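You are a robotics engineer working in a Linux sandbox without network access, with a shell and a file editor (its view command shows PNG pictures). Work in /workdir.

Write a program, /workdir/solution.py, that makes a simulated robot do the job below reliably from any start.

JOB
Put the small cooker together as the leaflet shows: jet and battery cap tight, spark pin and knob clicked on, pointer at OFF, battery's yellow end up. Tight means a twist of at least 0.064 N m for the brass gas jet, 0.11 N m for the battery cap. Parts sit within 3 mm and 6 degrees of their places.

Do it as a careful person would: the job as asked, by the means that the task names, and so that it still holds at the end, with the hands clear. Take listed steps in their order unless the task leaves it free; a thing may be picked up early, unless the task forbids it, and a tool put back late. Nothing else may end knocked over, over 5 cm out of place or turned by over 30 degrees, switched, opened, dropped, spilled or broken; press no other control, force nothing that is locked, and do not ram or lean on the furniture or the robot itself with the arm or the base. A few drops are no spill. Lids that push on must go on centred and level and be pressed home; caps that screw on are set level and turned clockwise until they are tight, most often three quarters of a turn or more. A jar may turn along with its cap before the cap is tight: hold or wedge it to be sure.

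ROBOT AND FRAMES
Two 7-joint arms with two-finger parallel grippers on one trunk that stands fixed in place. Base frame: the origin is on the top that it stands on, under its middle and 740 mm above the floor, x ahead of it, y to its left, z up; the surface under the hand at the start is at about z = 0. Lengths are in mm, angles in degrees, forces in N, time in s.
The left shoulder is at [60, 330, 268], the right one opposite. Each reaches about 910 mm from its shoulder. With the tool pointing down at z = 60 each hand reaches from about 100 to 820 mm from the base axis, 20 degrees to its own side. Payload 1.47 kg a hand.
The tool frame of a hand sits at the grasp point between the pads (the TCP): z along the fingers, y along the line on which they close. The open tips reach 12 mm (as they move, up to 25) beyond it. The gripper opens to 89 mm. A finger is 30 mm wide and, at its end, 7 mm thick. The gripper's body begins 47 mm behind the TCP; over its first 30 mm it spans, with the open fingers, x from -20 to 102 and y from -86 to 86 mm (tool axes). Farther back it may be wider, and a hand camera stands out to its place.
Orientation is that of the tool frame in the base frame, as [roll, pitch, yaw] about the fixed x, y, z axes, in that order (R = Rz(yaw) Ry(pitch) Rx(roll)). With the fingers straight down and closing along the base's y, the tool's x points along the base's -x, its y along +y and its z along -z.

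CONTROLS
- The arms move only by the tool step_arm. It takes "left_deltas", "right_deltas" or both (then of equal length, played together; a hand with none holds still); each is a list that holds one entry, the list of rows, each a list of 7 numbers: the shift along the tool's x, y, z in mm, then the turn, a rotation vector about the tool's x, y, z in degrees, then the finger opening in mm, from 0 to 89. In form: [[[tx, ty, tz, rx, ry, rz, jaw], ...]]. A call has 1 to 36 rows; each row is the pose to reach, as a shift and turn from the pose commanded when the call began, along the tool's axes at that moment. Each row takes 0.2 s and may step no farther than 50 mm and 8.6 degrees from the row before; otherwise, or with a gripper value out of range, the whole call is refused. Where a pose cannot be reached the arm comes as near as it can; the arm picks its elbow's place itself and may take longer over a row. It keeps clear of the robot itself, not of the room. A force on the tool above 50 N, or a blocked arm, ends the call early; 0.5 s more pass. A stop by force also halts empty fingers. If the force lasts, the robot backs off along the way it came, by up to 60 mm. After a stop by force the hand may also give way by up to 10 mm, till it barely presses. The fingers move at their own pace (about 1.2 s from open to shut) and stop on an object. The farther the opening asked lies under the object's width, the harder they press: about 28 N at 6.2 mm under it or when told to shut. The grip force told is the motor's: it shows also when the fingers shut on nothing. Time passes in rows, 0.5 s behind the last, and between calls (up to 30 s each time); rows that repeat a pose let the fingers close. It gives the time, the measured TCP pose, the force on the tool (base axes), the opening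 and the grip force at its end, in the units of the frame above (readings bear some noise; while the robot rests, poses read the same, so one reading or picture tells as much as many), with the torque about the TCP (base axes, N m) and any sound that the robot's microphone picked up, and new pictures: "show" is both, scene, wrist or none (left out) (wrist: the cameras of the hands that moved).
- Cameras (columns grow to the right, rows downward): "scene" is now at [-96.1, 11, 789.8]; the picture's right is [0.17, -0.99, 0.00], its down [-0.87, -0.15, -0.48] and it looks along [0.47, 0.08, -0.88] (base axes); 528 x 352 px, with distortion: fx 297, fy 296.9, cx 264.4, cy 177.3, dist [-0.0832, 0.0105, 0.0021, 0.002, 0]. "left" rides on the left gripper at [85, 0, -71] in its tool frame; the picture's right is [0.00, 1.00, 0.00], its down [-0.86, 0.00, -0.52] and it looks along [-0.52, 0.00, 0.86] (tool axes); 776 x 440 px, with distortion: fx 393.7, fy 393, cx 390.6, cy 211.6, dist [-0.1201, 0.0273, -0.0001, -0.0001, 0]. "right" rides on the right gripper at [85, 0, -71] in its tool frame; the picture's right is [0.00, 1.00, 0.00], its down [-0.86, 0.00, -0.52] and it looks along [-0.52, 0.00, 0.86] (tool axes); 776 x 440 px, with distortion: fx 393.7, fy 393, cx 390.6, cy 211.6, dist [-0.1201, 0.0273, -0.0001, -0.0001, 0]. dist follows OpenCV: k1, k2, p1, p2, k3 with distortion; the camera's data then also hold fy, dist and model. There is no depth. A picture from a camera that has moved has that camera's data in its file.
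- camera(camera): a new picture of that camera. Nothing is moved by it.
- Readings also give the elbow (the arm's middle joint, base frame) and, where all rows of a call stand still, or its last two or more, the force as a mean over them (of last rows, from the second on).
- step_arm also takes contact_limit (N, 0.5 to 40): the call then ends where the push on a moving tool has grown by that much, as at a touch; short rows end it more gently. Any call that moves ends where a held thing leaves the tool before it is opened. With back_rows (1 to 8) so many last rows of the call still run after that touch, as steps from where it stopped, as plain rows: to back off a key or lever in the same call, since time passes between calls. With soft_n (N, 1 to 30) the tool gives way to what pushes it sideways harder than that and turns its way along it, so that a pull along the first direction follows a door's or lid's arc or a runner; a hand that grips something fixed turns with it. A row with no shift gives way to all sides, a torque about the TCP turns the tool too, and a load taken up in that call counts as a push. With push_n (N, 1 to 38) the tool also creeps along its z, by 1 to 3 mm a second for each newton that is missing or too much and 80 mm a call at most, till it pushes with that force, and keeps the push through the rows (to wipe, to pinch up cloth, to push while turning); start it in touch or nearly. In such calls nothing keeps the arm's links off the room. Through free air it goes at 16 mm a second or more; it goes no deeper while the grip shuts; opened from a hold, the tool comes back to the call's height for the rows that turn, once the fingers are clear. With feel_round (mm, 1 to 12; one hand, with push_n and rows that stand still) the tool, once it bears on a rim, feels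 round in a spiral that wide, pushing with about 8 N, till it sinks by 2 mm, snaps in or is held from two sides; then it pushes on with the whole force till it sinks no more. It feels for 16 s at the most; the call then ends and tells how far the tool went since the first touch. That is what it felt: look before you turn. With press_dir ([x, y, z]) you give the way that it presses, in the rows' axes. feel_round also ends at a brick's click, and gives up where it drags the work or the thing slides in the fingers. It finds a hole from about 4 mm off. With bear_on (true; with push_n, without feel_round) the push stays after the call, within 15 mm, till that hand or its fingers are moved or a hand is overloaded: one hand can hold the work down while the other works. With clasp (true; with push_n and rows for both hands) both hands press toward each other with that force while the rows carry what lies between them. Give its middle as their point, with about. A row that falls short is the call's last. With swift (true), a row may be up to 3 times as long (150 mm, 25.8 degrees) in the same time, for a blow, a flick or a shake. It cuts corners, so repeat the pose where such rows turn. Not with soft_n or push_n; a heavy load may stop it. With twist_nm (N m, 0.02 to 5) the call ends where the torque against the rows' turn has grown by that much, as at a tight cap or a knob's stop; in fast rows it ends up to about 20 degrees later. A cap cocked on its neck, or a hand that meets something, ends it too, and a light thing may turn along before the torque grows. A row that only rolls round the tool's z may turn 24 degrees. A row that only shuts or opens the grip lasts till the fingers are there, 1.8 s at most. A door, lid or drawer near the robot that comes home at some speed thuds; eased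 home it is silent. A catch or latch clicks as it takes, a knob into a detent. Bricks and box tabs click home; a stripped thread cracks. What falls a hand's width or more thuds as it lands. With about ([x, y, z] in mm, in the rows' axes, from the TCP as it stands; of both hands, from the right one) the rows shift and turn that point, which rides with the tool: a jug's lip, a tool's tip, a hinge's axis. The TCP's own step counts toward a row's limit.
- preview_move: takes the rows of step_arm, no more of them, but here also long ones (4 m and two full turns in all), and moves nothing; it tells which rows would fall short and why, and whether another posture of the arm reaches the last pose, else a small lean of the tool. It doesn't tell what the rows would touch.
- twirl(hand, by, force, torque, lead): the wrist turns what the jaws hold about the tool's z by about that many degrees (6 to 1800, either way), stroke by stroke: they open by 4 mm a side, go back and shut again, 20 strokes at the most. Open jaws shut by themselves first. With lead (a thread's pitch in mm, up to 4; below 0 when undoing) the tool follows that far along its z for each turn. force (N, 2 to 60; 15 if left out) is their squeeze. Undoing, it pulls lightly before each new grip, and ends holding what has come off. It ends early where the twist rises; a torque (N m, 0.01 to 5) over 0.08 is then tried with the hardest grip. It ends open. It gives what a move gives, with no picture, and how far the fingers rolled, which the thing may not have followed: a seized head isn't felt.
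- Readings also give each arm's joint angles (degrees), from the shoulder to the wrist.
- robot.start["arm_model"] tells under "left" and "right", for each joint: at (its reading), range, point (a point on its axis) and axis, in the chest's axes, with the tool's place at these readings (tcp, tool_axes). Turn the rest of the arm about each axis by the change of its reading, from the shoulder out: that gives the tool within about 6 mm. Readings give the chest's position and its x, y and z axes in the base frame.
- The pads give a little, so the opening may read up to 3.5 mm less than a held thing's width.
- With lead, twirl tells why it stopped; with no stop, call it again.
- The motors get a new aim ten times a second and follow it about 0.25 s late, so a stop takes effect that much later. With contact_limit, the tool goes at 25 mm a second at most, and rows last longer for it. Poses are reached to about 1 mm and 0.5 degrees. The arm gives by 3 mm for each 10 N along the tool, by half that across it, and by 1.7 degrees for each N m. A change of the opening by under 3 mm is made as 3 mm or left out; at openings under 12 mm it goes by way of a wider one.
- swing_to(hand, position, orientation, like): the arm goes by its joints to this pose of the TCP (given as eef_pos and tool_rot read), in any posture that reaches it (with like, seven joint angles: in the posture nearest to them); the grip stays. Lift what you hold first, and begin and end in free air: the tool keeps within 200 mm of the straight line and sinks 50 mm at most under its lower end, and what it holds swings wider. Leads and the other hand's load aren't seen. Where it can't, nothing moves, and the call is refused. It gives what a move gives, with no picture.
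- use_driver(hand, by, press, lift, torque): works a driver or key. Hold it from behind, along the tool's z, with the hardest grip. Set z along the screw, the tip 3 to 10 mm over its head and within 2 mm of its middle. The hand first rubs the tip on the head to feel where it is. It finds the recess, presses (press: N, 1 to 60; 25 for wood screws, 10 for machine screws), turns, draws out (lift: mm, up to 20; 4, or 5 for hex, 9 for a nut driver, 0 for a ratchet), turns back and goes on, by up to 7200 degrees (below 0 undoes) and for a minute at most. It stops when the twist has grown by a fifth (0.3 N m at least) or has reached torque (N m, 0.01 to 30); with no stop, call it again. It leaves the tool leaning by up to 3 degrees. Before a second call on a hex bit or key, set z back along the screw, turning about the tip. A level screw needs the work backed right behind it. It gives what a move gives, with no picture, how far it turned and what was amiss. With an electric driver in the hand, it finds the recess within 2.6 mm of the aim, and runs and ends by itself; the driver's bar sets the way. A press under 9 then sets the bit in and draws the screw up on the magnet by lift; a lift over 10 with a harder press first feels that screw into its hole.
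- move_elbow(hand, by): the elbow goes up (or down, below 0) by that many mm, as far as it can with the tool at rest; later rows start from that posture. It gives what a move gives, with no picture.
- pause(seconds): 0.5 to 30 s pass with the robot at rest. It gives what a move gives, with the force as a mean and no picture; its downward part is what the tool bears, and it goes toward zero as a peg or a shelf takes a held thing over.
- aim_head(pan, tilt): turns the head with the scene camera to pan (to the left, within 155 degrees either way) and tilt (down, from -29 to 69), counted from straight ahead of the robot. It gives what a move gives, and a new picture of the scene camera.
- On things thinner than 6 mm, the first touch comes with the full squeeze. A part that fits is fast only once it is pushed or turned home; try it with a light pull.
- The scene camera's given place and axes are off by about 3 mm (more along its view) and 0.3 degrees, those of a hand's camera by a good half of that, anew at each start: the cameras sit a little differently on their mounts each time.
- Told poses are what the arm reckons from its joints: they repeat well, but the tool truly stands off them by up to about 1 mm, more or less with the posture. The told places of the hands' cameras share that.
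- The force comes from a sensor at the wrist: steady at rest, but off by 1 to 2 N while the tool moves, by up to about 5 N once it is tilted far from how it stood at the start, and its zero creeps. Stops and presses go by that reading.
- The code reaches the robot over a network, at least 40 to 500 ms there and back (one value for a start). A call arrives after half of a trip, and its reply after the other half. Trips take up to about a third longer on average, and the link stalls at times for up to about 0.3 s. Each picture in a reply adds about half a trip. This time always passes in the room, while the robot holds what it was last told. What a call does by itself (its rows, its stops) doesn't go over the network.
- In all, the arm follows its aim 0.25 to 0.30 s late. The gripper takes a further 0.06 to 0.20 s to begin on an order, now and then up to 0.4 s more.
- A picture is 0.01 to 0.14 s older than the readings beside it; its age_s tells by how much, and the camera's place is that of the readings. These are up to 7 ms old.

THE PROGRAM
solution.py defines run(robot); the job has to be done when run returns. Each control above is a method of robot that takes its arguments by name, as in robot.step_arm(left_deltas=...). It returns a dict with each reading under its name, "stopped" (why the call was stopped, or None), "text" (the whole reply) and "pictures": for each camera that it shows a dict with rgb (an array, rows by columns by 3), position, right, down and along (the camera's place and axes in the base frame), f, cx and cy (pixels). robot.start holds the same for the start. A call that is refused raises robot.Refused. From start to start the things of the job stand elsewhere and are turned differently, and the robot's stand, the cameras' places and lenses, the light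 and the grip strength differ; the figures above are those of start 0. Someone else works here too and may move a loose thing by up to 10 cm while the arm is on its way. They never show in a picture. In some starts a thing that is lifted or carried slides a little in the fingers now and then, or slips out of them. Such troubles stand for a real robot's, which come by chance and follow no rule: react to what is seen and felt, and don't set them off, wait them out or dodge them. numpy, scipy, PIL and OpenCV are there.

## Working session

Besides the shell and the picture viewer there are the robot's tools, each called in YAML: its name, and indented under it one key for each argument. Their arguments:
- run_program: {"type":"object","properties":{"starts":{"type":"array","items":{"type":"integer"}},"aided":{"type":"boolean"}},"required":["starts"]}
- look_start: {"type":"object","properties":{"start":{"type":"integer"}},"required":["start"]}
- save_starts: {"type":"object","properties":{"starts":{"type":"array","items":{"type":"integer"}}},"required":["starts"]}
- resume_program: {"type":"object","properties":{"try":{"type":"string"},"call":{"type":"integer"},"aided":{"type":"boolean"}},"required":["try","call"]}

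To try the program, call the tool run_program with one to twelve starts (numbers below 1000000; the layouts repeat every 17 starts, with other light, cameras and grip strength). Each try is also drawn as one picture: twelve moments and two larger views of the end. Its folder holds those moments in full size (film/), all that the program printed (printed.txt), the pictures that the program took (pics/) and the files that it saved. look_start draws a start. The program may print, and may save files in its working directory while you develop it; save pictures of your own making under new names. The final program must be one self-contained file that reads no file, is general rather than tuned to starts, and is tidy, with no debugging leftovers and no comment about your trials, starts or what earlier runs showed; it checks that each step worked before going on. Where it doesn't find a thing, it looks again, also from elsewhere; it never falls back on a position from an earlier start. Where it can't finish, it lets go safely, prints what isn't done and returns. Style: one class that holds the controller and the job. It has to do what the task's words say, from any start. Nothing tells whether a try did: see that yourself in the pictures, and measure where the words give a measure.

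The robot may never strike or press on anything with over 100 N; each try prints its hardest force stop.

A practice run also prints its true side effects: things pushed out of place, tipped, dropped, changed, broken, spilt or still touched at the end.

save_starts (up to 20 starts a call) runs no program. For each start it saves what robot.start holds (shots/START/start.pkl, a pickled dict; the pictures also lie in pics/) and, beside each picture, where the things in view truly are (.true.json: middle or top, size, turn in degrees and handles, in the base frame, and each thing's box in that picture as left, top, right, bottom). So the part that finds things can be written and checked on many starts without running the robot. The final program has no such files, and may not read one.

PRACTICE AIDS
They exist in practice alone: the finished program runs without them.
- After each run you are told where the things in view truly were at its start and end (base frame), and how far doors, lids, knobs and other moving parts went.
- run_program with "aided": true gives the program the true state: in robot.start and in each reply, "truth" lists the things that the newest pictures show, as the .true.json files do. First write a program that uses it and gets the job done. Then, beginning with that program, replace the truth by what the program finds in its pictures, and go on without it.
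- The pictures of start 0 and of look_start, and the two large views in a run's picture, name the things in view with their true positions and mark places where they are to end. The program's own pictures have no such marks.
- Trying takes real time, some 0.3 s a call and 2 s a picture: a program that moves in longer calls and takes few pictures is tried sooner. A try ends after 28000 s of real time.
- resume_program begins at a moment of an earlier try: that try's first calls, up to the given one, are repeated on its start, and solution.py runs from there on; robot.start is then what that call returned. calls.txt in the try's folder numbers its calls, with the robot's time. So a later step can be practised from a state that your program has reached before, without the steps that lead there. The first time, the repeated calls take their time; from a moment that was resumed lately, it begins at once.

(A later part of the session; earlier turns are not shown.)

```bash
cd /workdir/dev; ls; cat mk; wc -l p_*.py debug.py; cat p_job.py
```

```text
bak34
base.py
debug.py
e.py
e1.py
ed.py
exp.py
geo.py
kin.py
lab.py
last
lg
m33.pkl
mk
mounts.pkl
old
old_lab.py
old_see.py
p_head.py
p_job.py
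p_kin.py
p_motion.py
p_parts.py
p_see.py
p_shape.py
pv
sheet.py
t1.py
t10.py
t11.py
t12.py
t13.py
t14.py
t15.py
t16.py
t17.py
t18.py
t19.py
t2.py
t20.py
t21.py
t22.py
t23.py
t24.py
t25.py
t26.py
t27.py
t28.py
t29.py
t3.py
t30.py
t31.py
t32.py
t33.py
t4.py
t5.py
t6.py
t7.py
t8.py
t9.py
#!/bin/bash
# mk [final | RESUME_PKL [STOP_AT]]
cd /workdir; cat dev/p_head.py dev/p_kin.py dev/p_shape.py dev/p_parts.py dev/p_see.py dev/p_motion.py dev/p_job.py > solution.py
if [ "$1" != final ]; then sed "s/eval(os.environ.get(.X., .TOPPLE_SET.))/${TOP:-dict()}/" dev/debug.py >> solution.py; echo "RESUME='$1'; STOP_AT='$2'" >> solution.py; fi
python3 -m py_compile solution.py; python3 -m pyflakes solution.py 2>/dev/null | head
   28 p_head.py
  489 p_job.py
  108 p_kin.py
  237 p_motion.py
  146 p_parts.py
  322 p_see.py
   84 p_shape.py
  104 debug.py
 1518 total

    # ------------------------------------------------------------ finding things

    def look(self, hand):
        picture = self.robot.camera(camera=hand)['pictures'][hand]
        return make_view(picture, hand, self.pose(hand), self.mounts[hand], self.state[hand + '_width'])

    def look_down(self, viewpoints):
        """Views straight down from the points that a camera gets to."""
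        views = []
        for x, y, z in viewpoints:
            hand, y = HANDS[int(y < 0)], max(y, self.wall + 100)
            tools = [pose_of([x, y, z], turn(2, yaw) @ DOWNWARD) @ inv(self.mounts[hand]) for yaw in (0, 25, -25, 90, -90, 180)]
            self.make_room(hand, y)
            if self.visit(hand, tools[:3]) or self.visit(hand, tools[3:]):
                self.move(hand, jaw=OPEN, rest=1)
                views.append(self.look(hand))
        return views

    def around(self, *names):
        """The placed shapes of all things but these."""
        return [(self.shapes[name], T) for name, T in self.places.items() if name not in names] + self.fixtures

    def spots(self, name, low, high):
        """The spots of a rectangle at which a thing may stand, on the table, in a tray or on the deck."""
        low, high = np.maximum(low, (-30, self.wall)), np.minimum(high, (self.front - 25, self.left_end))
        spots = grid(low, high, self.shapes[name].core.step)
        for foot, radius in [(np.array([-20, 0, 0]), 55)] + [(arm.shoulder, 75) for arm in self.arms.values()]:
            spots = spots[norm((spots - foot)[:, :2]) > radius]
        return self.on_floor(name, spots)

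    def on_floor(self, name, spots):
        """Spots at the heights of what a thing stands on there."""
        spots = spots * [1, 1, 0]
        for under, middle, half, height in FLOORS if name in STEPS else ():
            if under in self.places:
                spots[np.all(np.abs(carry(inv(self.places[under]), spots)[:, :2] - middle) < half, axis=1), 2] = height
        return spots

    def grounded(self, name):
        """A thing's place, set onto the floor if it stands level and about that high; and how sure its height is."""
        T = self.places[name]
        gap = self.on_floor(name, T[None, :3, 3])[0, 2] - T[2, 3]
        return (raised(T, gap), 0.2) if tilt_of(T) < 1 and abs(gap) < 3 or name == 'body' else (T, 0.7)

    def believable(self, name, rate, T, views):
        """Whether a rating is good enough, and no thing that looks alike suits the place better."""
        lead = rate - LEAST_RATING[name]
        rivals = [rival for kin in LOOKALIKES if name in kin for rival in kin if rival != name and rival not in self.done]
        return lead > 0 and not any(
            other - LEAST_RATING[rival] > lead for rival in rivals
            for other, _ in search(SHAPES[rival], views, T[:3, 3] + NEARBY, 1.5, self.around(name, rival), 1))

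    def note(self, name, T):
        self.places[name] = self.last_seen[name] = T

    def recognise(self, names, views, low=(-1000, -1000), high=(1000, 1000)):
        """Searches views for things, of which those that a hand has been at may have fallen over.

        The likeliest place of a thing that was never found is kept for a closer look."""
        views = [SimpleNamespace(**vars(view)) for view in views]
        for s, T in self.around():
            wipe(views, s, T)
        for name in [name for name in names if name not in self.places and views]:
            forms = [SHAPES[name], FALLEN[name]] if name in FALLEN.keys() & self.handled else [self.shapes[name]]
            spots = self.spots(name, low, high)
            found = [(rate - 0.06 * k, s, T) for k, s in enumerate(forms) if len(spots)
                     for rate, T in search(s, views, spots, s.core.step, self.around())]
            for rate, s, T in sorted(found, key=lambda f: -f[0]):
                self.last_seen.setdefault(name, T)
                if self.believable(name, rate, T, views):
                    self.shapes[name] = s
                    self.note(name, T)
                    wipe(views, s, T)
                    break

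    def seek(self, name):
        """Looks for a thing: where it was last, then all over the table, then from closer by."""
        if name in self.places:
            return
        x, y = self.last_seen.get(name, np.eye(4))[:2, 3]
        closer = sorted((v for v in CLOSE_LOOKS if self.wall - 60 < v[1] < self.left_end), key=lambda v: abs(v[1] - y))
        rounds = [[(np.clip(x + dx, 230, 440), y + dy, 280) for dx, dy in ((-20, 45), (60, -45))], SURVEY]
        for viewpoints in rounds + [closer[k:k + 4] for k in range(0, len(closer), 4)]:
            self.recognise([each for each in SHAPES if each not in self.done], self.look_down(viewpoints))
            if name in self.places:
                return
        raise RuntimeError('the %s is not to be found' % name)

    def follow(self, name, views):
        """Fits a thing anew to close views; tells whether it is still about where it was, else searches them for it."""
        s, others, (was, rise) = self.shapes[name], self.around(name), self.grounded(name)
        T = refine(s, was, views, others, 2.5, rise)
        found = [(rating(s, T, views, others) + 0.05, T)]
        if name != 'body':
            found += search(s, views, was[:3, 3] + NEARBY, 1.5, others, 1)
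        rate, T = max(found, key=lambda f: f[0])
        if self.believable(name, rate, T, views):
            self.note(name, T)
            return True
        del self.places[name]
        self.find_near(name, views[-1])
        return False

    def find_near(self, name, view):
        """Searches a view for a thing around the place where it was last."""
        self.recognise([name], [view], self.last_seen[name][:2, 3] - 130, self.last_seen[name][:2, 3] + 130)

    def calibrate(self, hand):
        """Finds how a camera sits on its hand, from views of the well all around."""
        for _ in range(3):
            self.seek('body')
            s, body, views = SHAPES['body'], self.grounded('body')[0], []
            self.make_room(hand, body[1, 3])
            for height, rolls in ((150, (-135, -45, 45, 135)), (260, (120, 0, -120))):
                above = [pose_of(at_height(body[:3, 3], height), upright(yaw)) for yaw in range(0, 360, 45)]
                _, q = min((self.stance(hand, [tool]) for tool in above), key=lambda way: way[0])
                for roll in rolls if q is not None else ():
                    if self.clearance(hand, np.r_[q[:6], roll]) > 0 and self.travel(hand, np.r_[q[:6], roll]):
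                        self.move(hand, jaw=OPEN, rest=1)
                        views.append(self.look(hand))
            if len(views) > 3:
                body, shift = fit(s, body, views, [5, 5, 0.2, 0.2, 0.2, 2], reaches=(12, 8, 6, 4, 2.5, 1.5, 1.5), mount=(2.5, 0.25))
                for view in views:
                    view.camera = view.camera @ shift
                if rating(s, body, views) > 0.5:
                    self.mounts[hand] = self.mounts[hand] @ shift
                    self.note('body', pose_of(at_height(body[:3, 3], 0), turn(2, bearing(body[:, 0]))))
                    return
            del self.places['body']
        raise RuntimeError('the %s camera gives no steady view of the body' % hand)

    def survey(self):
        """Calibrates the cameras and finds the things, the ends of the table and the room ahead."""
        views = self.look_down(SURVEY)
        self.recognise(['body'], views)
        for hand in reversed(HANDS):
            self.calibrate(hand)
        for view in views:
            view.camera = view.tool @ self.mounts[view.hand]
        self.recognise(TRAYS, views)
        x, y, _ = np.vstack([carry(T, s.points) for s, T in self.around()]).T
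        if all(tray in self.places for tray in TRAYS):
            self.front = x.max() + 20
            self.wall = table_end(views, np.arange(min(y.min() - 30, -420), -1000, -2))
            self.left_end = table_end(views, np.arange(max(y.max() + 30, 450), 1000, 2))
        self.recognise(list(SHAPES), views)
        for name in STEPS:
            self.seek(name)
        self.fixtures.append((BATTERY_HOLDER, self.grounded('battery')[0]))

    # ------------------------------------------------------------ planning a step

    def seat(self, name):
        return self.places['body'] @ STEPS[name].seat

    def lies(self, name):
        return self.shapes[name] is FALLEN.get(name)

    def crowding(self, name, tool, margin):
        """Cost of how near the hand comes to other things at a pose."""
        step, cost = STEPS[name], 0
        for s, T in self.around(name):
            if norm((carry(T, s.middle) - tool[:3, 3] + 140 * tool[:3, 2])[:2]) < s.radius + 150:
                gap = hand_gap(tool, step.width, step.opening, carry(T, s.points))
                cost += 8 * max(0, 6 - gap) ** 2 + UNFIT * (gap < margin)
        return cost

    def ways(self, hand, name, places, hold, margin=-0.5, coming=None):
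        """(cost, posture above) pairs with which a hand comes down on places of a part that it holds so."""
        found = []
        for tool in places @ inv(hold):
            cost = self.crowding(name, tool, margin)
            if cost < UNFIT:
                strain, q = self.stance(hand, [above(tool, hold), tool], coming)
                if strain < UNFIT:
                    found.append((cost + strain, q))
        return found

    def plan(self, name, goals, margin):
        """The hand, hold and ways down that suit best both for taking a part and for putting it to one of some goals."""
        s, best = self.shapes[name], (UNFIT, None)
        for extra, hold in s.holds if self.lies(name) else STEPS[name].holds:
            for hand in HANDS if extra < best[0] else ():
                takes = self.ways(hand, name, turns(self.places[name], s.period), hold, margin)
                puts = self.ways(hand, name, goals, hold) if takes else []
                if puts:
                    costs, ends = (np.array(column) for column in zip(*puts))
                    takes = [(cost + extra + np.min(costs + change(q, ends)) + change(self.joints(hand), q) / 3, q) for cost, q in takes]
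                    best = min(best, (min(cost for cost, _ in takes), (hand, hold, takes)), key=lambda b: b[0])
        return best[1]

    def free_place(self, name):
        """A place with room around it and handy for both hands: on a tray or, for a part that cannot roll, the deck."""
        spots = self.on_floor(name, grid((240, -300), (420, 300), 20))
        spots = spots[(spots[:, 2] > 0) & (spots[:, 2] < DECK + 1 - 2 * self.lies(name))]
        points = np.vstack([carry(T, s.points) for s, T in self.around(name)])
        room = np.array([norm((points[points[:, 2] > spot[2] - 8] - spot)[:, :2]).min() for spot in spots])
        return pose_of(spots[np.argmax(np.minimum(room - SHAPES[name].radius, 35) - 0.05 * np.abs(spots[:, 1]))])

    def nearest_tool(self, hand, places, hold):
        """The hand's pose for that one of a part's places which it is above."""
        return min(places @ inv(hold), key=lambda tool: np.abs((above(tool, hold) - self.aim[hand]) * [60, 60, 60, 1]).sum())

    # ------------------------------------------------------------ taking a part

    def holds(self, hand, name):
        return abs(self.state[hand + '_width'] - STEPS[name].width) < 3

    def withdraw(self, hand, jaw=None):
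        """Opens the fingers and rises to a height at which the hand can travel."""
        if jaw is not None:
            self.move(hand, jaw=jaw, rest=1)
        tool = self.aim[hand] = self.pose(hand)
        if tool[2, 3] < 175:
            self.move(hand, drawn_back(tool, 20), step=10)
            self.move(hand, drawn_back(tool, max(40, 190 - tool[2, 3])), rest=1)

    def grip(self, hand, name, hold, margin):
        """Comes down on a part from above it, looking on the way, and grips it; gives its pose in the tool frame."""
        step, s, views = STEPS[name], self.shapes[name], []
        self.move(hand, jaw=max(step.opening, 50), rest=1)
        for stage in range(3):
            views.append(self.look(hand))
            if not self.follow(name, views):
                return None
            tool = self.nearest_tool(hand, turns(self.places[name], s.period), hold)
            if self.crowding(name, tool, margin - 0.7) >= UNFIT:
                return None
            if stage == 0:
                clear = max(62, self.places[name][2, 3] + s.height + 12) - (tool[2, 3] - tip_reach(step.width))
                arrived = self.settle(hand, tool @ pose_of([0, 0, -clear]), jaw=step.opening)
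            elif stage == 1:
                across = tool @ pose_of([0, 0, -clear])
                arrived = norm((across - self.aim[hand])[:3, 3]) < 2 or self.move(hand, across)
                arrived = arrived and self.settle(hand, tool, step=5, contact_limit=6)
            else:
                arrived = norm((tool - self.pose(hand))[:2, 3]) < 1.2 or self.settle(hand, tool, step=2, contact_limit=6)
            if not arrived:
                return None
        x, _, z = (inv(self.pose(hand)) @ tool)[:3, 3]
        self.move(hand, jaw=0, rest=2)
        return pose_of([x, 0, z]) @ hold if self.holds(hand, name) else None

    def shove(self, name):
        """Draws a flat or fallen part out of a corner with the shut finger tips."""
        s, T, flat = self.shapes[name], self.places[name], SHAPES[name].height < SHAPES[name].radius / 2
        if not flat and not self.lies(name):
            return
        hand = HANDS[int(T[1, 3] < 0)]
        points = np.vstack([carry(P, each.points) for each, P in self.around(name)])
        yaw = max(range(0, 360, 15), key=lambda yaw: norm((points - T[:3, 3] - 25 * heading(yaw))[:, :2]).min())
        top = T[:3, 3] + 0.55 * flat * s.radius * heading(yaw) + [0, 0, s.height + tip_reach(0)]
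        tools = [pose_of(top, upright(yaw + roll)) for roll in (90, -90, 45, -45, 135, -135)]
        self.make_room(hand, T[1, 3])
        if self.go(hand, [self.stance(hand, [raised(tool, 130), tool], self.joints(hand)) for tool in tools]):
            tool = pose_of(top, self.aim[hand][:3, :3])
            self.settle(hand, raised(tool, 50), jaw=0)
            self.move(hand, raised(tool, -3), step=3, contact_limit=3)
            if abs(self.pose(hand)[2, 3] - top[2]) < 4:
                self.move(hand, pose_of(25 * heading(yaw)) @ self.aim[hand], step=3, push_n=3)
                self.note(name, pose_of(25 * heading(yaw)) @ T)
            self.withdraw(hand)
            self.move(hand, jaw=OPEN, rest=1)
            self.follow(name, [self.look(hand)])

    # ------------------------------------------------------------ putting a part in

    def in_hand(self, name, held, view):
        """A held part's pose in the tool frame as a view shows it; from then on it hides what lies behind it."""
        T = in_fingers(SHAPES[name], held, view)
        view.covers.append((SHAPES[name], T))
        return inv(view.tool) @ T

    def seen_seat(self, name, views):
        """A part's seat, from close views of what takes it."""
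        step, body = STEPS[name], self.places['body']
        others = [(DECK_SHAPE, body)] + [(SHAPES[part], body @ T) for part, T in self.done.items() if part != step.base]
        s, T = (SOCKETS[step.base], body) if step.base in SOCKETS else (SHAPES[step.base], body @ self.done[step.base])
        T = refine(s, T, views, others, 2, rise=0.3)
        return pose_of(at_height(T[:3, 3], 0), body[:3, :3]) @ step.seat

    def line_up(self, hand, name, held):
        """Carries a part over its seat; gives its pose in the tool frame and the tool's pose with the part at home."""
        step, views = STEPS[name], []
        self.make_room(hand, self.seat(name)[1, 3])
        if not self.go(hand, self.ways(hand, name, turns(self.seat(name), step.period), held, coming=self.joints(hand))):
            return held, None
        self.move(hand, rest=1)
        for stage in range(2):
            if not self.holds(hand, name):
                return held, None
            views.append(self.look(hand))
            held = self.in_hand(name, held, views[-1])
            if not self.follow('body', views):
                return held, None
            tool = self.nearest_tool(hand, turns(self.seen_seat(name, views), step.period), held)
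            if not self.settle(hand, raised(tool, step.rim - step.seated + (24, 4)[stage]), step=(15, 4)[stage], contact_limit=8):
                return held, None
        return held, tool

    def enter(self, hand, name, held, tool, zero):
        """Lowers a part until it has found its way, trying closely around where it meets something."""
        step = STEPS[name]
        for shift in FEEL_PATTERN:
            there = pose_of(shift) @ tool
            if norm(shift):
                self.lift(hand, 2.5, step=2.5)
                self.settle(hand, raised(there, self.pose(hand)[2, 3] - there[2, 3]))
            self.lift(hand, there[2, 3] - 3 - self.pose(hand)[2, 3], step=1.5, contact_limit=2.5 + 2 * (name == 'pot stand'))
            if self.holds(hand, name) and (self.pose(hand) @ held)[2, 3] > step.entered:
                self.push(hand, 4, zero)
            if not self.holds(hand, name):
                return False
            if (self.pose(hand) @ held)[2, 3] < step.entered:
                return True
        return False

    def click_on(self, hand, step, zero):
        """Presses a part home, until it withstands a light pull."""
        for force in (step.click, step.click + 8):
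            self.push(hand, force, zero, rows=12)
            self.lift(hand, 2.2, step=1, rest=2)
            fast = self.support(hand) < zero - 2.5
            self.lift(hand, -2.2, step=1, rest=1)
            if fast:
                return True
        return False

    def screw_on(self, hand, step, held):
        """Turns a part clockwise until the wrist feels the twist that makes it tight."""
        part = self.pose(hand) @ held
        centred = pose_of(at_height(part[:3, 3], part[2, 3] + step.holds[0][1][2, 3]), upright(bearing(-self.aim[hand][:, 0])))
        if norm(held[:2, 3]) > 1.2 or tilt_of(self.aim[hand]) < 177.5:
            self.move(hand, jaw=step.opening, rest=1)
            self.settle(hand, centred, step=3, spin=3)
        for _ in range(6):
            free = self.call('twirl', hand=hand, by=360, lead=step.lead, torque=0.8 * step.twist, force=22)
            self.aim[hand], self.jaw[hand] = self.pose(hand), self.state[hand + '_width']
            if free:
                continue
            self.move(hand, rest=2)
            zero = self.twist(hand)
            self.move(hand, jaw=0, rest=2)
            for _ in range(20):
                self.move(hand, self.aim[hand] @ spun(2), rest=2)
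                if self.twist(hand) - zero > step.twist:
                    return True
            self.move(hand, jaw=step.opening, rest=1)
            self.move(hand, self.aim[hand] @ spun(-40))
        return False

    def bed_down(self, hand, name, held):
        """Brings a loose part that has found its way to the middle of its place and to the bottom."""
        off = (self.seat(name) - self.pose(hand) @ held)[:3, 3]
        if norm(off[:2]) > 1 or off[2] < -1:
            self.lift(hand, 0.8)
            self.move(hand, pose_of(off - [0, 0, 2.5]) @ self.aim[hand], step=1, contact_limit=3)
        return True

    def set_down(self, hand, name, held, places):
        """Carries a part to one of some places and lowers it until it stands."""
        self.lift(hand, max(0, CARRY - (self.pose(hand) @ held)[2, 3]), step=10)
        self.make_room(hand, [place[1, 3] for place in places])
        if self.go(hand, self.ways(hand, name, places, held, coming=self.joints(hand))) and self.holds(hand, name):
            tool = self.nearest_tool(hand, places, held)
            self.move(hand, raised(tool, 50))
            self.move(hand, raised(tool, -8), step=3, contact_limit=3)
        elif self.holds(hand, name):
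            self.lift(hand, -CARRY - 10, step=5, contact_limit=4)
        self.last_seen[name] = self.pose(hand) @ held

    def take_up(self, hand, name, held):
        """Lifts a gripped part off its place; tells whether the fingers still have it."""
        top = above(self.aim[hand], held)
        self.lift(hand, 16, step=4, contact_limit=10)
        if self.holds(hand, name):
            self.move(hand, top, step=20)
        return self.holds(hand, name)

    def put_aside(self, hand, name, held, places):
        """Brings a gripped part to where it is handier, which may stand it up."""
        if self.take_up(hand, name, held):
            self.set_down(hand, name, held, places)
        T = self.last_seen[name]
        if tilt_of(T) > 45:
            self.shapes[name], T = SHAPES[name], pose_of((T @ self.shapes[name].part)[:3, 3])
        self.note(name, pose_of(self.on_floor(name, T[None, :3, 3])[0], turn(2, bearing(T[:, 0]))))

    def put_in(self, hand, name, held, taken):
        """Brings a gripped part to its seat and makes it fast; tells whether that felt right."""
        step, zero = STEPS[name], self.support(hand)
        entered = (step.click or step.lead) and norm((taken - self.seat(name))[:3, 3]) < step.entered - step.seated
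        if not entered and not self.take_up(hand, name, held):
            return False
        for _ in range(4):
            if entered or not self.holds(hand, name) or 'body' not in self.places:
                break
            held, tool = self.line_up(hand, name, held)
            zero = self.support(hand)
            entered = tool is not None and self.enter(hand, name, held, tool, zero)
            if not entered:
                self.lift(hand, max(0, CARRY - (self.pose(hand) @ held)[2, 3]), step=10)
        if entered:
            self.last_seen[name] = self.pose(hand) @ held
            if step.click:
                return self.click_on(hand, step, zero)
            return self.screw_on(hand, step, held) if step.lead else self.bed_down(hand, name, held)
        if self.holds(hand, name):
            self.set_down(hand, name, held, turns(taken, SHAPES[name].period))
        else:
            self.last_seen[name] = pose_of(self.on_floor(name, self.pose(hand)[None, :3, 3])[0])
        return False

    def at_home(self, name, view):
        """A part's pose in the body's frame if a view shows it within the limits of its place, else None."""
        s, seat, others = SHAPES[name], self.seat(name), self.around()
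        rate, T = max(((rating(s, T, [view], others), T) for T in (
            refine(s, seat @ spun(yaw), [view], others, 2, 0.7) for yaw in (s.yaws if name == 'jet' else [0]))), key=lambda f: f[0])
        leaning = refine(s, T, [view], others, 3, rise=3, tilt=6)
        askew = tilt_of(leaning) > 4 and rating(s, leaning, [view], others) > rate + 0.1
        off = inv(seat) @ T
        turned = name in ('knob', 'pot stand') and abs(bearing(off[:, 0])) > 4.5
        if askew or turned or rate < LEAST_RATING[name] - 0.17 or norm(off[:2, 3]) > 2.7 or abs(off[2, 3]) > 2.3:
            return None
        return STEPS[name].seat @ pose_of(at_height(off[:3, 3], 0), off[:3, :3])

    def count_in(self, name, T):
        """From now on a part belongs to the body."""
        body, piece = self.shapes['body'], placed_piece(SHAPES[name], T)
        self.done[name], self.shapes['body'] = T, shape(piece, placed_piece(body, np.eye(4)), period=360)
        if name != 'drip ring':
            self.shapes['body'].core = body.core

    def assemble(self, name):
        """One step of the leaflet, tried until the part is felt to be fast and seen to be in its place."""
        step, margin, self.barred = STEPS[name], 0.8, []
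        for _ in range(12):
            self.seek('body')
            self.seek(name)
            aside = self.places['body'] @ DECK_EDGE @ inv(FALLEN[name].part) if self.lies(name) else None
            plan = self.plan(name, turns(self.seat(name), step.period) if aside is None else aside, margin)
            if plan is None:
                aside = turns(self.free_place(name), 0)
                plan = self.plan(name, aside, margin)
            if plan is None:
                margin, self.barred = 0.3, []
                self.shove(name)
                continue
            hand, hold, ways = plan
            self.make_room(hand, [self.places[name][1, 3], self.seat(name)[1, 3]])
            self.handled.add(name)
            held = self.grip(hand, name, hold, margin) if self.go(hand, ways) else None
            if held is None:
                margin += 1.5 * bool(self.state['stopped'])
                self.withdraw(hand, step.opening)
                continue
            taken = self.places.pop(name)
            if aside is not None:
                self.put_aside(hand, name, held, aside)
                self.withdraw(hand, step.opening)
                continue
            fast = self.put_in(hand, name, held, taken)
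            self.withdraw(hand, step.opening)
            self.move(hand, jaw=OPEN, rest=1)
            view = self.look(hand)
            T = self.at_home(name, view) if fast else None
            if T is not None:
                self.count_in(name, T)
                return
            self.places[name] = self.last_seen[name]
            self.follow(name, [view])
        raise RuntimeError('the %s would not go into its place' % name)

    def work(self):
        try:
            self.survey()
            for name in STEPS:
                self.assemble(name)
        except (RuntimeError, self.robot.Refused) as trouble:
            print('Stopped: %s. Not done: %s.' % (trouble, ', '.join(name for name in STEPS if name not in self.done)))
        for hand in HANDS:
            self.withdraw(hand)
            self.move(hand, jaw=OPEN)
            self.park(hand)


def run(robot):
    Cooker(robot).work()
```

```bash
cd /workdir/dev; cat p_motion.py; cat debug.py
```

```text
class Cooker:
    """The controller of both arms, and the job."""

    def __init__(self, robot):
        self.robot, self.state = robot, robot.start
        self.arms = {hand: arm_model(robot.start, hand) for hand in HANDS}
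        self.aim = {hand: self.pose(hand) for hand in HANDS}
        self.jaw = dict.fromkeys(HANDS, OPEN)
        self.mounts = {hand: inv(self.pose(hand)) @ told_camera(robot.start['pictures'][hand]) for hand in HANDS}
        # Until the table has been seen, a wall is taken to stand close on the right and the leaflet close ahead.
        self.wall, self.left_end, self.front = min(-480, self.pose('right')[1, 3] - 90), 800, 480
        # The parts that are in count to the body's shape; done holds their poses in its frame.
        self.shapes, self.places, self.last_seen, self.done = dict(SHAPES), {}, {}, {}
        self.fixtures, self.barred, self.handled = [], [], set()

    # ------------------------------------------------------------ readings and plain moves

    def call(self, control, **arguments):
        """Runs a control and keeps its readings; tells whether it ran to its end."""
        self.state = getattr(self.robot, control)(**arguments)
        return not self.state['stopped']

    def pose(self, hand):
        axes = Rotation.from_euler('xyz', self.state[hand + '_tool_rot'], degrees=True)
        return pose_of(self.state[hand + '_eef_pos'], axes.as_matrix())

    def joints(self, hand):
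        return np.array(self.state[hand + '_joint angles'], float)

    def support(self, hand):
        """The upward force on a tool."""
        return (self.state.get(hand + '_mean force') or self.state[hand + '_force'])[2]

    def twist(self, hand):
        """The torque on a tool against a clockwise turn."""
        return self.state[hand + '_ft_torque'][2]

    def move(self, hand, goal=None, jaw=None, step=30.0, spin=8.0, rest=0, **options):
        """A straight move of the tool; tells whether it ran to its end."""
        goal = self.aim[hand] if goal is None else goal
        if jaw is not None:
            self.jaw[hand] = float(np.clip(jaw, 0, OPEN))
        way = inv(self.aim[hand]) @ goal
        way = np.r_[way[:3, 3], Rotation.from_matrix(way[:3, :3]).as_rotvec(degrees=True)]
        count = int(np.clip(np.ceil(max(norm(way[:3]) / step, norm(way[3:]) / spin)), 1, 36 - rest))
        rows = [[*map(float, way * min(k / count, 1)), self.jaw[hand]] for k in range(1, count + rest + 1)]
        whole = self.call('step_arm', **{hand + '_deltas': [rows]}, **options)
        whole = whole and 'push_n' not in options
        if whole and norm((self.pose(hand) - goal)[:3, 3]) > 12:
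            self.barred.append((hand, goal, abs(self.joints(hand)[4]) > 90))
            whole = False
        self.aim[hand] = goal if whole else self.pose(hand)
        return whole

    def lift(self, hand, by, **options):
        return self.move(hand, raised(self.aim[hand], by), **options)

    def settle(self, hand, goal, **options):
        """Moves to a pose and takes out what the arm misses it by, if that is more than its joints stick."""
        whole = self.move(hand, goal, rest=1, **options)
        miss = (goal - self.pose(hand))[:3, 3]
        if whole and (norm(miss[:2]) > 0.9 or abs(miss[2]) > 1.2):
            self.aim[hand] = pose_of(-0.8 * miss) @ goal
            whole = self.move(hand, goal, rest=1)
        return whole

    def ease(self, hand, zero):
        """Rises until the tool barely presses; zero is its force in free air."""
        for _ in range(5):
            if self.support(hand) < zero + 1.5:
                break
            self.lift(hand, min(6, (self.support(hand) - zero) / 2.8), step=3, rest=2)
        self.aim[hand] = self.pose(hand)

    def push(self, hand, force, zero, rows=5):
        """Presses along the tool, then eases off."""
        self.move(hand, rest=rows, push_n=force)
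        self.ease(hand, zero)

    # ------------------------------------------------------------ postures and travel

    def clearance(self, hand, q):
        """How far postures keep from the table, the side wall, the leaflet, and the arms' columns and shoulders."""
        arm = self.arms[hand]
        p, R, elbow, wrist = forward(arm, q)
        hull, size = p[..., None, :] + np.einsum('...ij,kj->...ki', R, HAND_HULL[:, :3]), HAND_HULL[:, 3]

        def room(points):
            x, y, z = np.moveaxis(points, -1, 0)
            return np.min([z, y - self.wall, np.maximum(self.front + 0.3 * z - x, z - 290)], axis=0)

        gaps = [room(hull), norm(hull - arm.shoulder) - SHOULDER_RADIUS]
        gaps += [norm((hull - each.shoulder)[..., :2]) - COLUMN_RADIUS for each in self.arms.values()]
        for side in (90, -90):
            housing = arm.shoulder + 50 * heading(q[..., 0] * arm.sign[0] + side)
            gaps.append(norm(hull - housing[..., None, :]) - 68)
        return np.min([(np.min(gaps, axis=0) - size).min(-1), elbow[..., 1] - 105 - self.wall, room(wrist - [0, 0, 40]) - 70,
                       norm((p - arm.shoulder * [1, -1, 1])[..., :2]) - OTHER_ARM_RADIUS], axis=0)

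    def strain(self, hand, q):
        """Cost of postures: an upright elbow, an unflipped wrist, its own side and room at the joints are best."""
        arm = self.arms[hand]
        p, R, elbow, _ = forward(arm, q)
        out, lean = unit((p - arm.shoulder)[..., :2]), elbow - arm.shoulder
        sideways = np.abs(lean[..., 0] * out[..., 1] - lean[..., 1] * out[..., 0])
        room = np.minimum(q - arm.limits[:, 0], arm.limits[:, 1] - q)
        across = -p[..., 1] * np.sign(arm.shoulder[1])
        gap, flipped = self.clearance(hand, q), np.abs(q[..., 4]) > 90
        unfit = gap < 0
        for _, tool, flip in (bar for bar in self.barred if bar[0] == hand):
            unfit |= (norm((p - tool[:3, 3])[..., :2]) < 25) & (np.sum(R * tool[:3, :3], axis=(-2, -1)) > 2.97) & (flipped == flip)
        return (sideways + 90 * flipped + 5 * np.maximum(0, 450 - elbow[..., 2]) + 2 * np.maximum(0, np.abs(q[..., 2]) - 80)
                + np.maximum(0, JOINT_ROOM - room) @ JOINT_WEIGHT + np.maximum(0, across - 50) + 3 * np.maximum(0, across - 220)
                + 0.7 * np.maximum(0, 32 - gap) ** 2 + UNFIT * unfit)

    def bar(self, hand, q):
        """Keeps an arm from trying again for a posture that it could not get to."""
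        self.barred.append((hand, pose_of(*forward(self.arms[hand], q)[:2]), abs(q[4]) > 90))

    def stance(self, hand, poses, coming=None):
        """Cost and first posture of the best way through poses that lie close together."""
        total, first = 0, None
        for tool in reversed(poses):
            q = postures(self.arms[hand], tool)
            if not len(q):
                return np.inf, None
            cost = self.strain(hand, q)
            cost = np.where(cost < UNFIT, cost / len(poses), cost)
            q, cost = q[np.argsort(cost)[:70]], np.sort(cost)[:70]
            if first is not None:
                jump = np.maximum(0, np.abs(q[:, None] - first[None]) - [45, 45, 45, 45, 15, 45, 12])
                cost = cost + np.min(total + 5 * jump.sum(-1), axis=1)
            total, first = cost, q
        if coming is not None:
            total = total + change(coming, first)
        return total.min(), first[total.argmin()]

    def stations(self, hand):
        """Postures in free air ahead of an arm, through which it changes over its wrist."""
        arm, found = self.arms[hand], []
        for radius, height, flip in ((300, 240, 0), (210, 210, 1), (210, 210, -1)):
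            p = at_height(arm.shoulder + radius * heading(10 * arm.sign[0]), height)
            q = postures(arm, pose_of(p, upright(90)))
            q = q[np.round(q[:, 4] / 180) == flip]
            found.append(q[self.strain(hand, q).argmin()])
        return found

    def leg_cost(self, hand, a, b):
        """Cost of a straight way in joint space; infinite where it is far from clear."""
        q = np.linspace(a, b, 15)
        p, R, _, _ = forward(self.arms[hand], q)
        low = (p[:, None] + np.einsum('nij,kj->nki', R, HAND_HULL[:, :3]))[..., 2] - HAND_HULL[:, 3]
        low = np.minimum(low.min(axis=1), p[:, 2] - 25)
        gap = self.clearance(hand, q)
        tight, sag = min(gap[0], gap[-1], 10) - gap.min(), min(low[0], low[-1], 170) - low.min()
        flips = np.round(a[4] / 180) != np.round(b[4] / 180)
        if tight > 25 or flips and (sag > 12 or p[:, 0].max() > 560 or np.ptp(p[:, 1]) > 220):
            return np.inf
        return np.abs(b - a).max() + 40 + 25 * max(0, tight) + 2 * max(0, sag)

    def hop(self, hand, a, b, depth=0):
        """Swings along a straight way in joint space, in pieces that keep close to their chords and do not sag."""
        arm, q = self.arms[hand], np.linspace(a, b, 21)
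        p, R, _, _ = forward(arm, q)
        tilt, middle = np.degrees(np.arccos(np.clip(-R[:, 2, 2], -1, 1))), q[10]
        sag = min(p[0, 2], p[-1, 2], 220) - p[:, 2]
        if depth > 4:
            return False
        if tilt.max() > max(tilt[0], tilt[-1]) + 15:
            middle = q[tilt.argmax()]
        elif sag.max() > 10:
            k = sag.argmax()
            higher = np.vstack([postures(arm, pose_of(p[k] + [0, 0, sag[k] + 10], R[k])), q[k] + 1000])
            middle = higher[np.abs(higher - q[k]).max(1).argmin()]
            if np.abs(middle - q[k]).max() > 40:
                return False
        elif norm(p - np.linspace(p[0], p[-1], 21)).max() < 150:
            try:
                angles = Rotation.from_matrix(R[-1]).as_euler('xyz', degrees=True)
                whole = self.call('swing_to', hand=hand, position=p[-1].tolist(), orientation=angles.tolist(), like=b.tolist())
                self.aim[hand] = pose_of(p[-1], R[-1]) if whole else self.pose(hand)
                return whole
            except self.robot.Refused:
                if np.abs(b - a).max() < 20:
                    return False
        return self.hop(hand, a, middle, depth + 1) and self.hop(hand, middle, b, depth + 1)

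    def travel(self, hand, goal):
        """Takes an arm to a posture, directly or by way of its stations."""
        stations = self.stations(hand)
        for least in range(2):
            here, routes = self.joints(hand), []
            if np.abs(goal - here).max() < 1:
                return True
            for count in range(least, 3):
                for via in permutations(stations, count):
                    route = [here, *(q.copy() for q in via), goal]
                    for k in range(1, count + 1):
                        route[k][6] = np.interp(k, [0, count + 1], [here[6], goal[6]])
                    routes.append((sum(self.leg_cost(hand, a, b) for a, b in zip(route, route[1:])), route))
            cost, route = min(routes, key=lambda r: r[0])
            if np.isinf(cost):
                return False
            if all(self.hop(hand, a, b) for a, b in zip(route, route[1:])):
                return True
            if self.state['stopped']:
                return False
        return False

    def go(self, hand, ways):
        """Takes an arm to the cheapest that it can of some (cost, posture) pairs."""
        tried = len(self.barred)
        for cost, q in sorted(ways, key=lambda way: way[0]):
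            if cost < UNFIT and self.strain(hand, q) < UNFIT and len(self.barred) < tried + 4:
                if self.travel(hand, q):
                    return True
                if self.state['stopped']:
                    break
                self.bar(hand, q)
        return False

    def visit(self, hand, poses):
        """Takes a hand to the handiest of some poses in free air."""
        return self.go(hand, [self.stance(hand, [tool], self.joints(hand)) for tool in poses])

    def park(self, hand, clear_of=0):
        """Raises a hand on its own side, away from the y at which the other one works."""
        side = np.sign(self.arms[hand].shoulder[1])
        y = max(self.wall + 105, side * max(380, np.max(side * np.array(clear_of)) + 300))
        here = self.pose(hand)[:3, 3]
        if here[2] < 250 or side * (y - here[1]) > 30:
            self.visit(hand, [pose_of([x, y, 300], upright(yaw)) for x in (300, 360) for yaw in range(0, 360, 45)])

    def make_room(self, hand, ys):
        self.park(HANDS[1 - HANDS.index(hand)], ys)


# ======== development wrapper (not part of the final program)
import pickle, time, os, traceback
np.set_printoptions(precision=1, suppress=True, linewidth=200)
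TRUE_NAMES = {'body': 'small cooker body', 'jet': 'brass gas jet', 'flame ring': 'brass flame ring', 'crown': 'burner crown', 'collar': 'knob collar', 'knob': 'flame knob', 'battery': 'ignition battery', 'pot stand': 'round pot stand'}
LOG = open('log.txt', 'w')
def log(*a): print(*a, file=LOG, flush=True)
def six(T): return np.r_[T[:3, 3], Rotation.from_matrix(T[:3, :3]).as_rotvec(degrees=True)]
class Proxy:
    def __init__(s, robot, n): s.r, s.n, s.Refused, s.start, s.truth, s.fresh = robot, n, robot.Refused, robot.start, {}, set()
    def __getattr__(s, k):
        def f(**kw):
            try: o = getattr(s.r, k)(**kw)
            except s.r.Refused as e: s.n += 1; log('   refused', s.n, k, str(e)[:90]); raise
            s.n += 1
            if k == 'camera': s.truth = {t['name']: t for t in o.get('truth') or []}; return o
            h = kw.get('hand') or ('left' if 'left_deltas' in kw else 'right')
            opts = {a: b for a, b in kw.items() if a not in ('left_deltas', 'right_deltas', 'hand', 'position', 'orientation', 'like')}
            R = Rotation.from_euler('xyz', o[h + '_tool_rot'], degrees=True).as_matrix()
            log('   #%d t%.0f %s %s' % (s.n, o['t'], h[0], k[:5]), np.array(o[h + '_eef_pos']), 'yaw%.0f tilt%.0f' % (bearing(-R[:, 0]), np.degrees(np.arccos(min(1, -R[2, 2])))), 'F', np.array(o[h + '_force']), 'Tz%.2f w%.1f' % (o[h + '_ft_torque'][2], o[h + '_width']),
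                opts or '', 'STOP ' + o['stopped'][-70:] if o['stopped'] else '', 'HEARD %s' % o['heard'] if o.get('heard') else '', 'rolled %s' % o['fingers rolled'] if 'fingers rolled' in o else '', np.round(o[h + '_joint angles']).astype(int) if k == 'swing_to' else '')
            return o
        return f
class Debug(Cooker):
    meta = []; cur = ''; toppled = set()
    def true(s, name):
        t = s.robot.truth.get(TRUE_NAMES.get(name, name))
        if t:
            R = turn(2, t['yaw'] + 90 * (name == 'knob')); p = at_height(t['centre'], t['foot_top_z'][0])
            return pose_of(p + (R @ [-57.5, 0, 0] if name == 'body' else 0), R), t['tilt']
    def err(s, name, T):
        t = s.true(name)
        if not t: return ''
        if t[1] > 50: u = s.robot.truth[TRUE_NAMES.get(name, name)]; return 'LYING %s yaw %s tilt %s' % (u['centre'], u['yaw'], u['tilt'])
        c = carry(T, [0, 0, SHAPES[name].height / 2 * (name != 'body')])
        return 'err %s yaw%.1f truetilt %s' % (np.r_[(c - t[0][:3, 3])[:2], T[2, 3] - t[0][2, 3]], wrap(bearing(T[:, 0]) - bearing(t[0][:, 0]), SHAPES[name].period or 1e-9), t[1])
    def look(s, hand):
        v = super().look(hand); v.n = s.robot.n
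        s.meta.append(dict(n=v.n, hand=hand, tool=v.tool, mount=s.mounts[hand], width=s.state[hand + '_width'], cur=s.cur, truth=s.robot.truth, places=dict(s.places), done=dict(s.done)))
        pickle.dump(s.meta, open('meta.pkl', 'wb')); log('   #%d look' % v.n); return v
    def believable(s, name, rate, T, views):
        ok = super().believable(name, rate, T, views)
        log('  see', name, '%.2f' % rate, ok, T[:3, 3], 'yaw%.1f tilt%.1f' % (bearing(T[:, 0]), tilt_of(T)), s.err(name, T), [v.n for v in views]); return ok
    def in_hand(s, name, held, view):
        new = super().in_hand(name, held, view); t = s.true(name); view.held = held
        s.meta[-1]['held'] = held
        log('  held', name, new[:3, 3], 'was', held[:3, 3], 'lean', six(new @ inv(held))[3:], s.err(name, view.tool @ new), (DBG[-1][0] * 100).astype(int))
        if t:
            d = (t[0][:3, 3] + [0, 0, SHAPES[name].height / 2] - carry(view.tool @ held, [0, 0, SHAPES[name].height / 2])) @ view.tool[:3, :3]
            if norm(d) > 3 + 2 * (name == 'drip ring') or abs(t[1] - tilt_of(view.tool @ held)) > 2.5: log('  SLID', name, d, t[1]); print('slid', name, d, t[1])
        return new
    def seen_seat(s, name, views):
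        T = super().seen_seat(name, views); t = s.true('body')
        log('  seat', name, T[:3, 3], 'body-based', s.seat(name)[:3, 3], 'true', (t[0] @ STEPS[name].seat)[:3, 3] if t else ''); return T
    def plan(s, name, goals, margin):
        t = time.time(); p = super().plan(name, goals, margin)
        log('  plan', name, 'lies' * s.lies(name), 'm', margin, 'to', goals[0][:3, 3], *([None] if p is None else (p[0], p[1][:3, 3], 'lean %.0f' % (180 - tilt_of(p[1])), 'cost %.0f' % min(c for c, _ in p[2]))), '%.1fs' % (time.time() - t)); return p
    def take_up(s, hand, name, held):
        if name in TOPPLE and name not in s.toppled:
            s.toppled = s.toppled | {name}; log('  TOPPLE', name)
            s.lift(hand, 16, step=4); s.lift(hand, 14 + 15 * np.random.rand(), step=10); tool = s.aim[hand]
            s.move(hand, tool @ pose_of([0, 0, 0], turn(1, TOPPLE[name])), spin=8); s.move(hand, jaw=STEPS[name].opening + 10, rest=3); s.move(hand, raised(s.aim[hand], 30)); s.move(hand, raised(tool, 30), rest=2)
            return False
        return super().take_up(hand, name, held)
    def travel(s, hand, goal):
        ok = super().travel(hand, goal)
        if not ok or np.abs(s.joints(hand) - goal).max() > 20: log('  TRAVEL', ok, hand, np.round(goal), np.round(s.joints(hand)))
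        return ok
    def calibrate(s, hand):
        m = s.mounts[hand]; super().calibrate(hand); log('  calibrated', hand, np.round(six(inv(m) @ s.mounts[hand]), 2).tolist(), s.err('body', s.places['body']))
    def at_home(s, name, view):
        T = super().at_home(name, view); P = s.seat(name) if T is None else s.places['body'] @ T
        log('  home', name, T is not None, '%.2f' % rating(SHAPES[name], P, [view], s.around()), six(inv(s.seat(name)) @ P), s.err(name, P)); return T
    def enter(s, hand, name, held, tool, zero):
        n = s.robot.n; ok = super().enter(hand, name, held, tool, zero); log('  enter', name, ok, 'foot %.1f' % (s.pose(hand) @ held)[2, 3], 'calls', s.robot.n - n); s.extra += (s.robot.n - n) * (s.robot.n - n > 4); return ok
    def grip(s, hand, name, hold, margin):
        s.tries += 1; held = super().grip(hand, name, hold, margin); log('  grip', name, held is not None)
        if held is not None: s.meta[-1]['ref'] = held
        return held
    def survey(s):
        if not s.resumed: super().survey(); log('  table', s.wall, s.left_end, s.front)
    def assemble(s, name):
        if name in s.done: return
        if name == STOP_AT: raise RuntimeError('dev stop')
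        s.cur = name; s.tries = s.extra = 0; t = time.time()
        pickle.dump((s.robot.n, {k: v for k, v in vars(s).items() if k not in ('robot', 'resumed')}), open('state_%s.pkl' % name.replace(' ', ''), 'wb'))
        log('STEP', name, 'call', s.robot.n, 'real %.0f' % (time.time() - T0))
        if TOPPLE and name not in TOPPLE: return
        try: super().assemble(name)
        except RuntimeError as e:
            if not TOPPLE: raise
            print('FAILED', e); log('  FAILED', e); s.places.pop(name, None); s.done[name] = STEPS[name].seat
        if s.tries > 1 or s.extra: print(name, 'tries', s.tries, 'felt', s.extra)
T0 = time.time()
TOPPLE = eval(os.environ.get('X', 'TOPPLE_SET'))
def run(robot):
    if RESUME:
        n, saved = pickle.load(open(RESUME, 'rb')); c = Debug.__new__(Debug); vars(c).update(saved); c.robot = Proxy(robot, n); c.resumed = True
    else:
        c = Debug(Proxy(robot, 0)); c.resumed = False
    try: c.work()
    except Exception: log(traceback.format_exc()); print(traceback.format_exc()[-600:])
    print('done', len(c.done), 'calls', c.robot.n, 'real %.0f' % (time.time() - T0))
```

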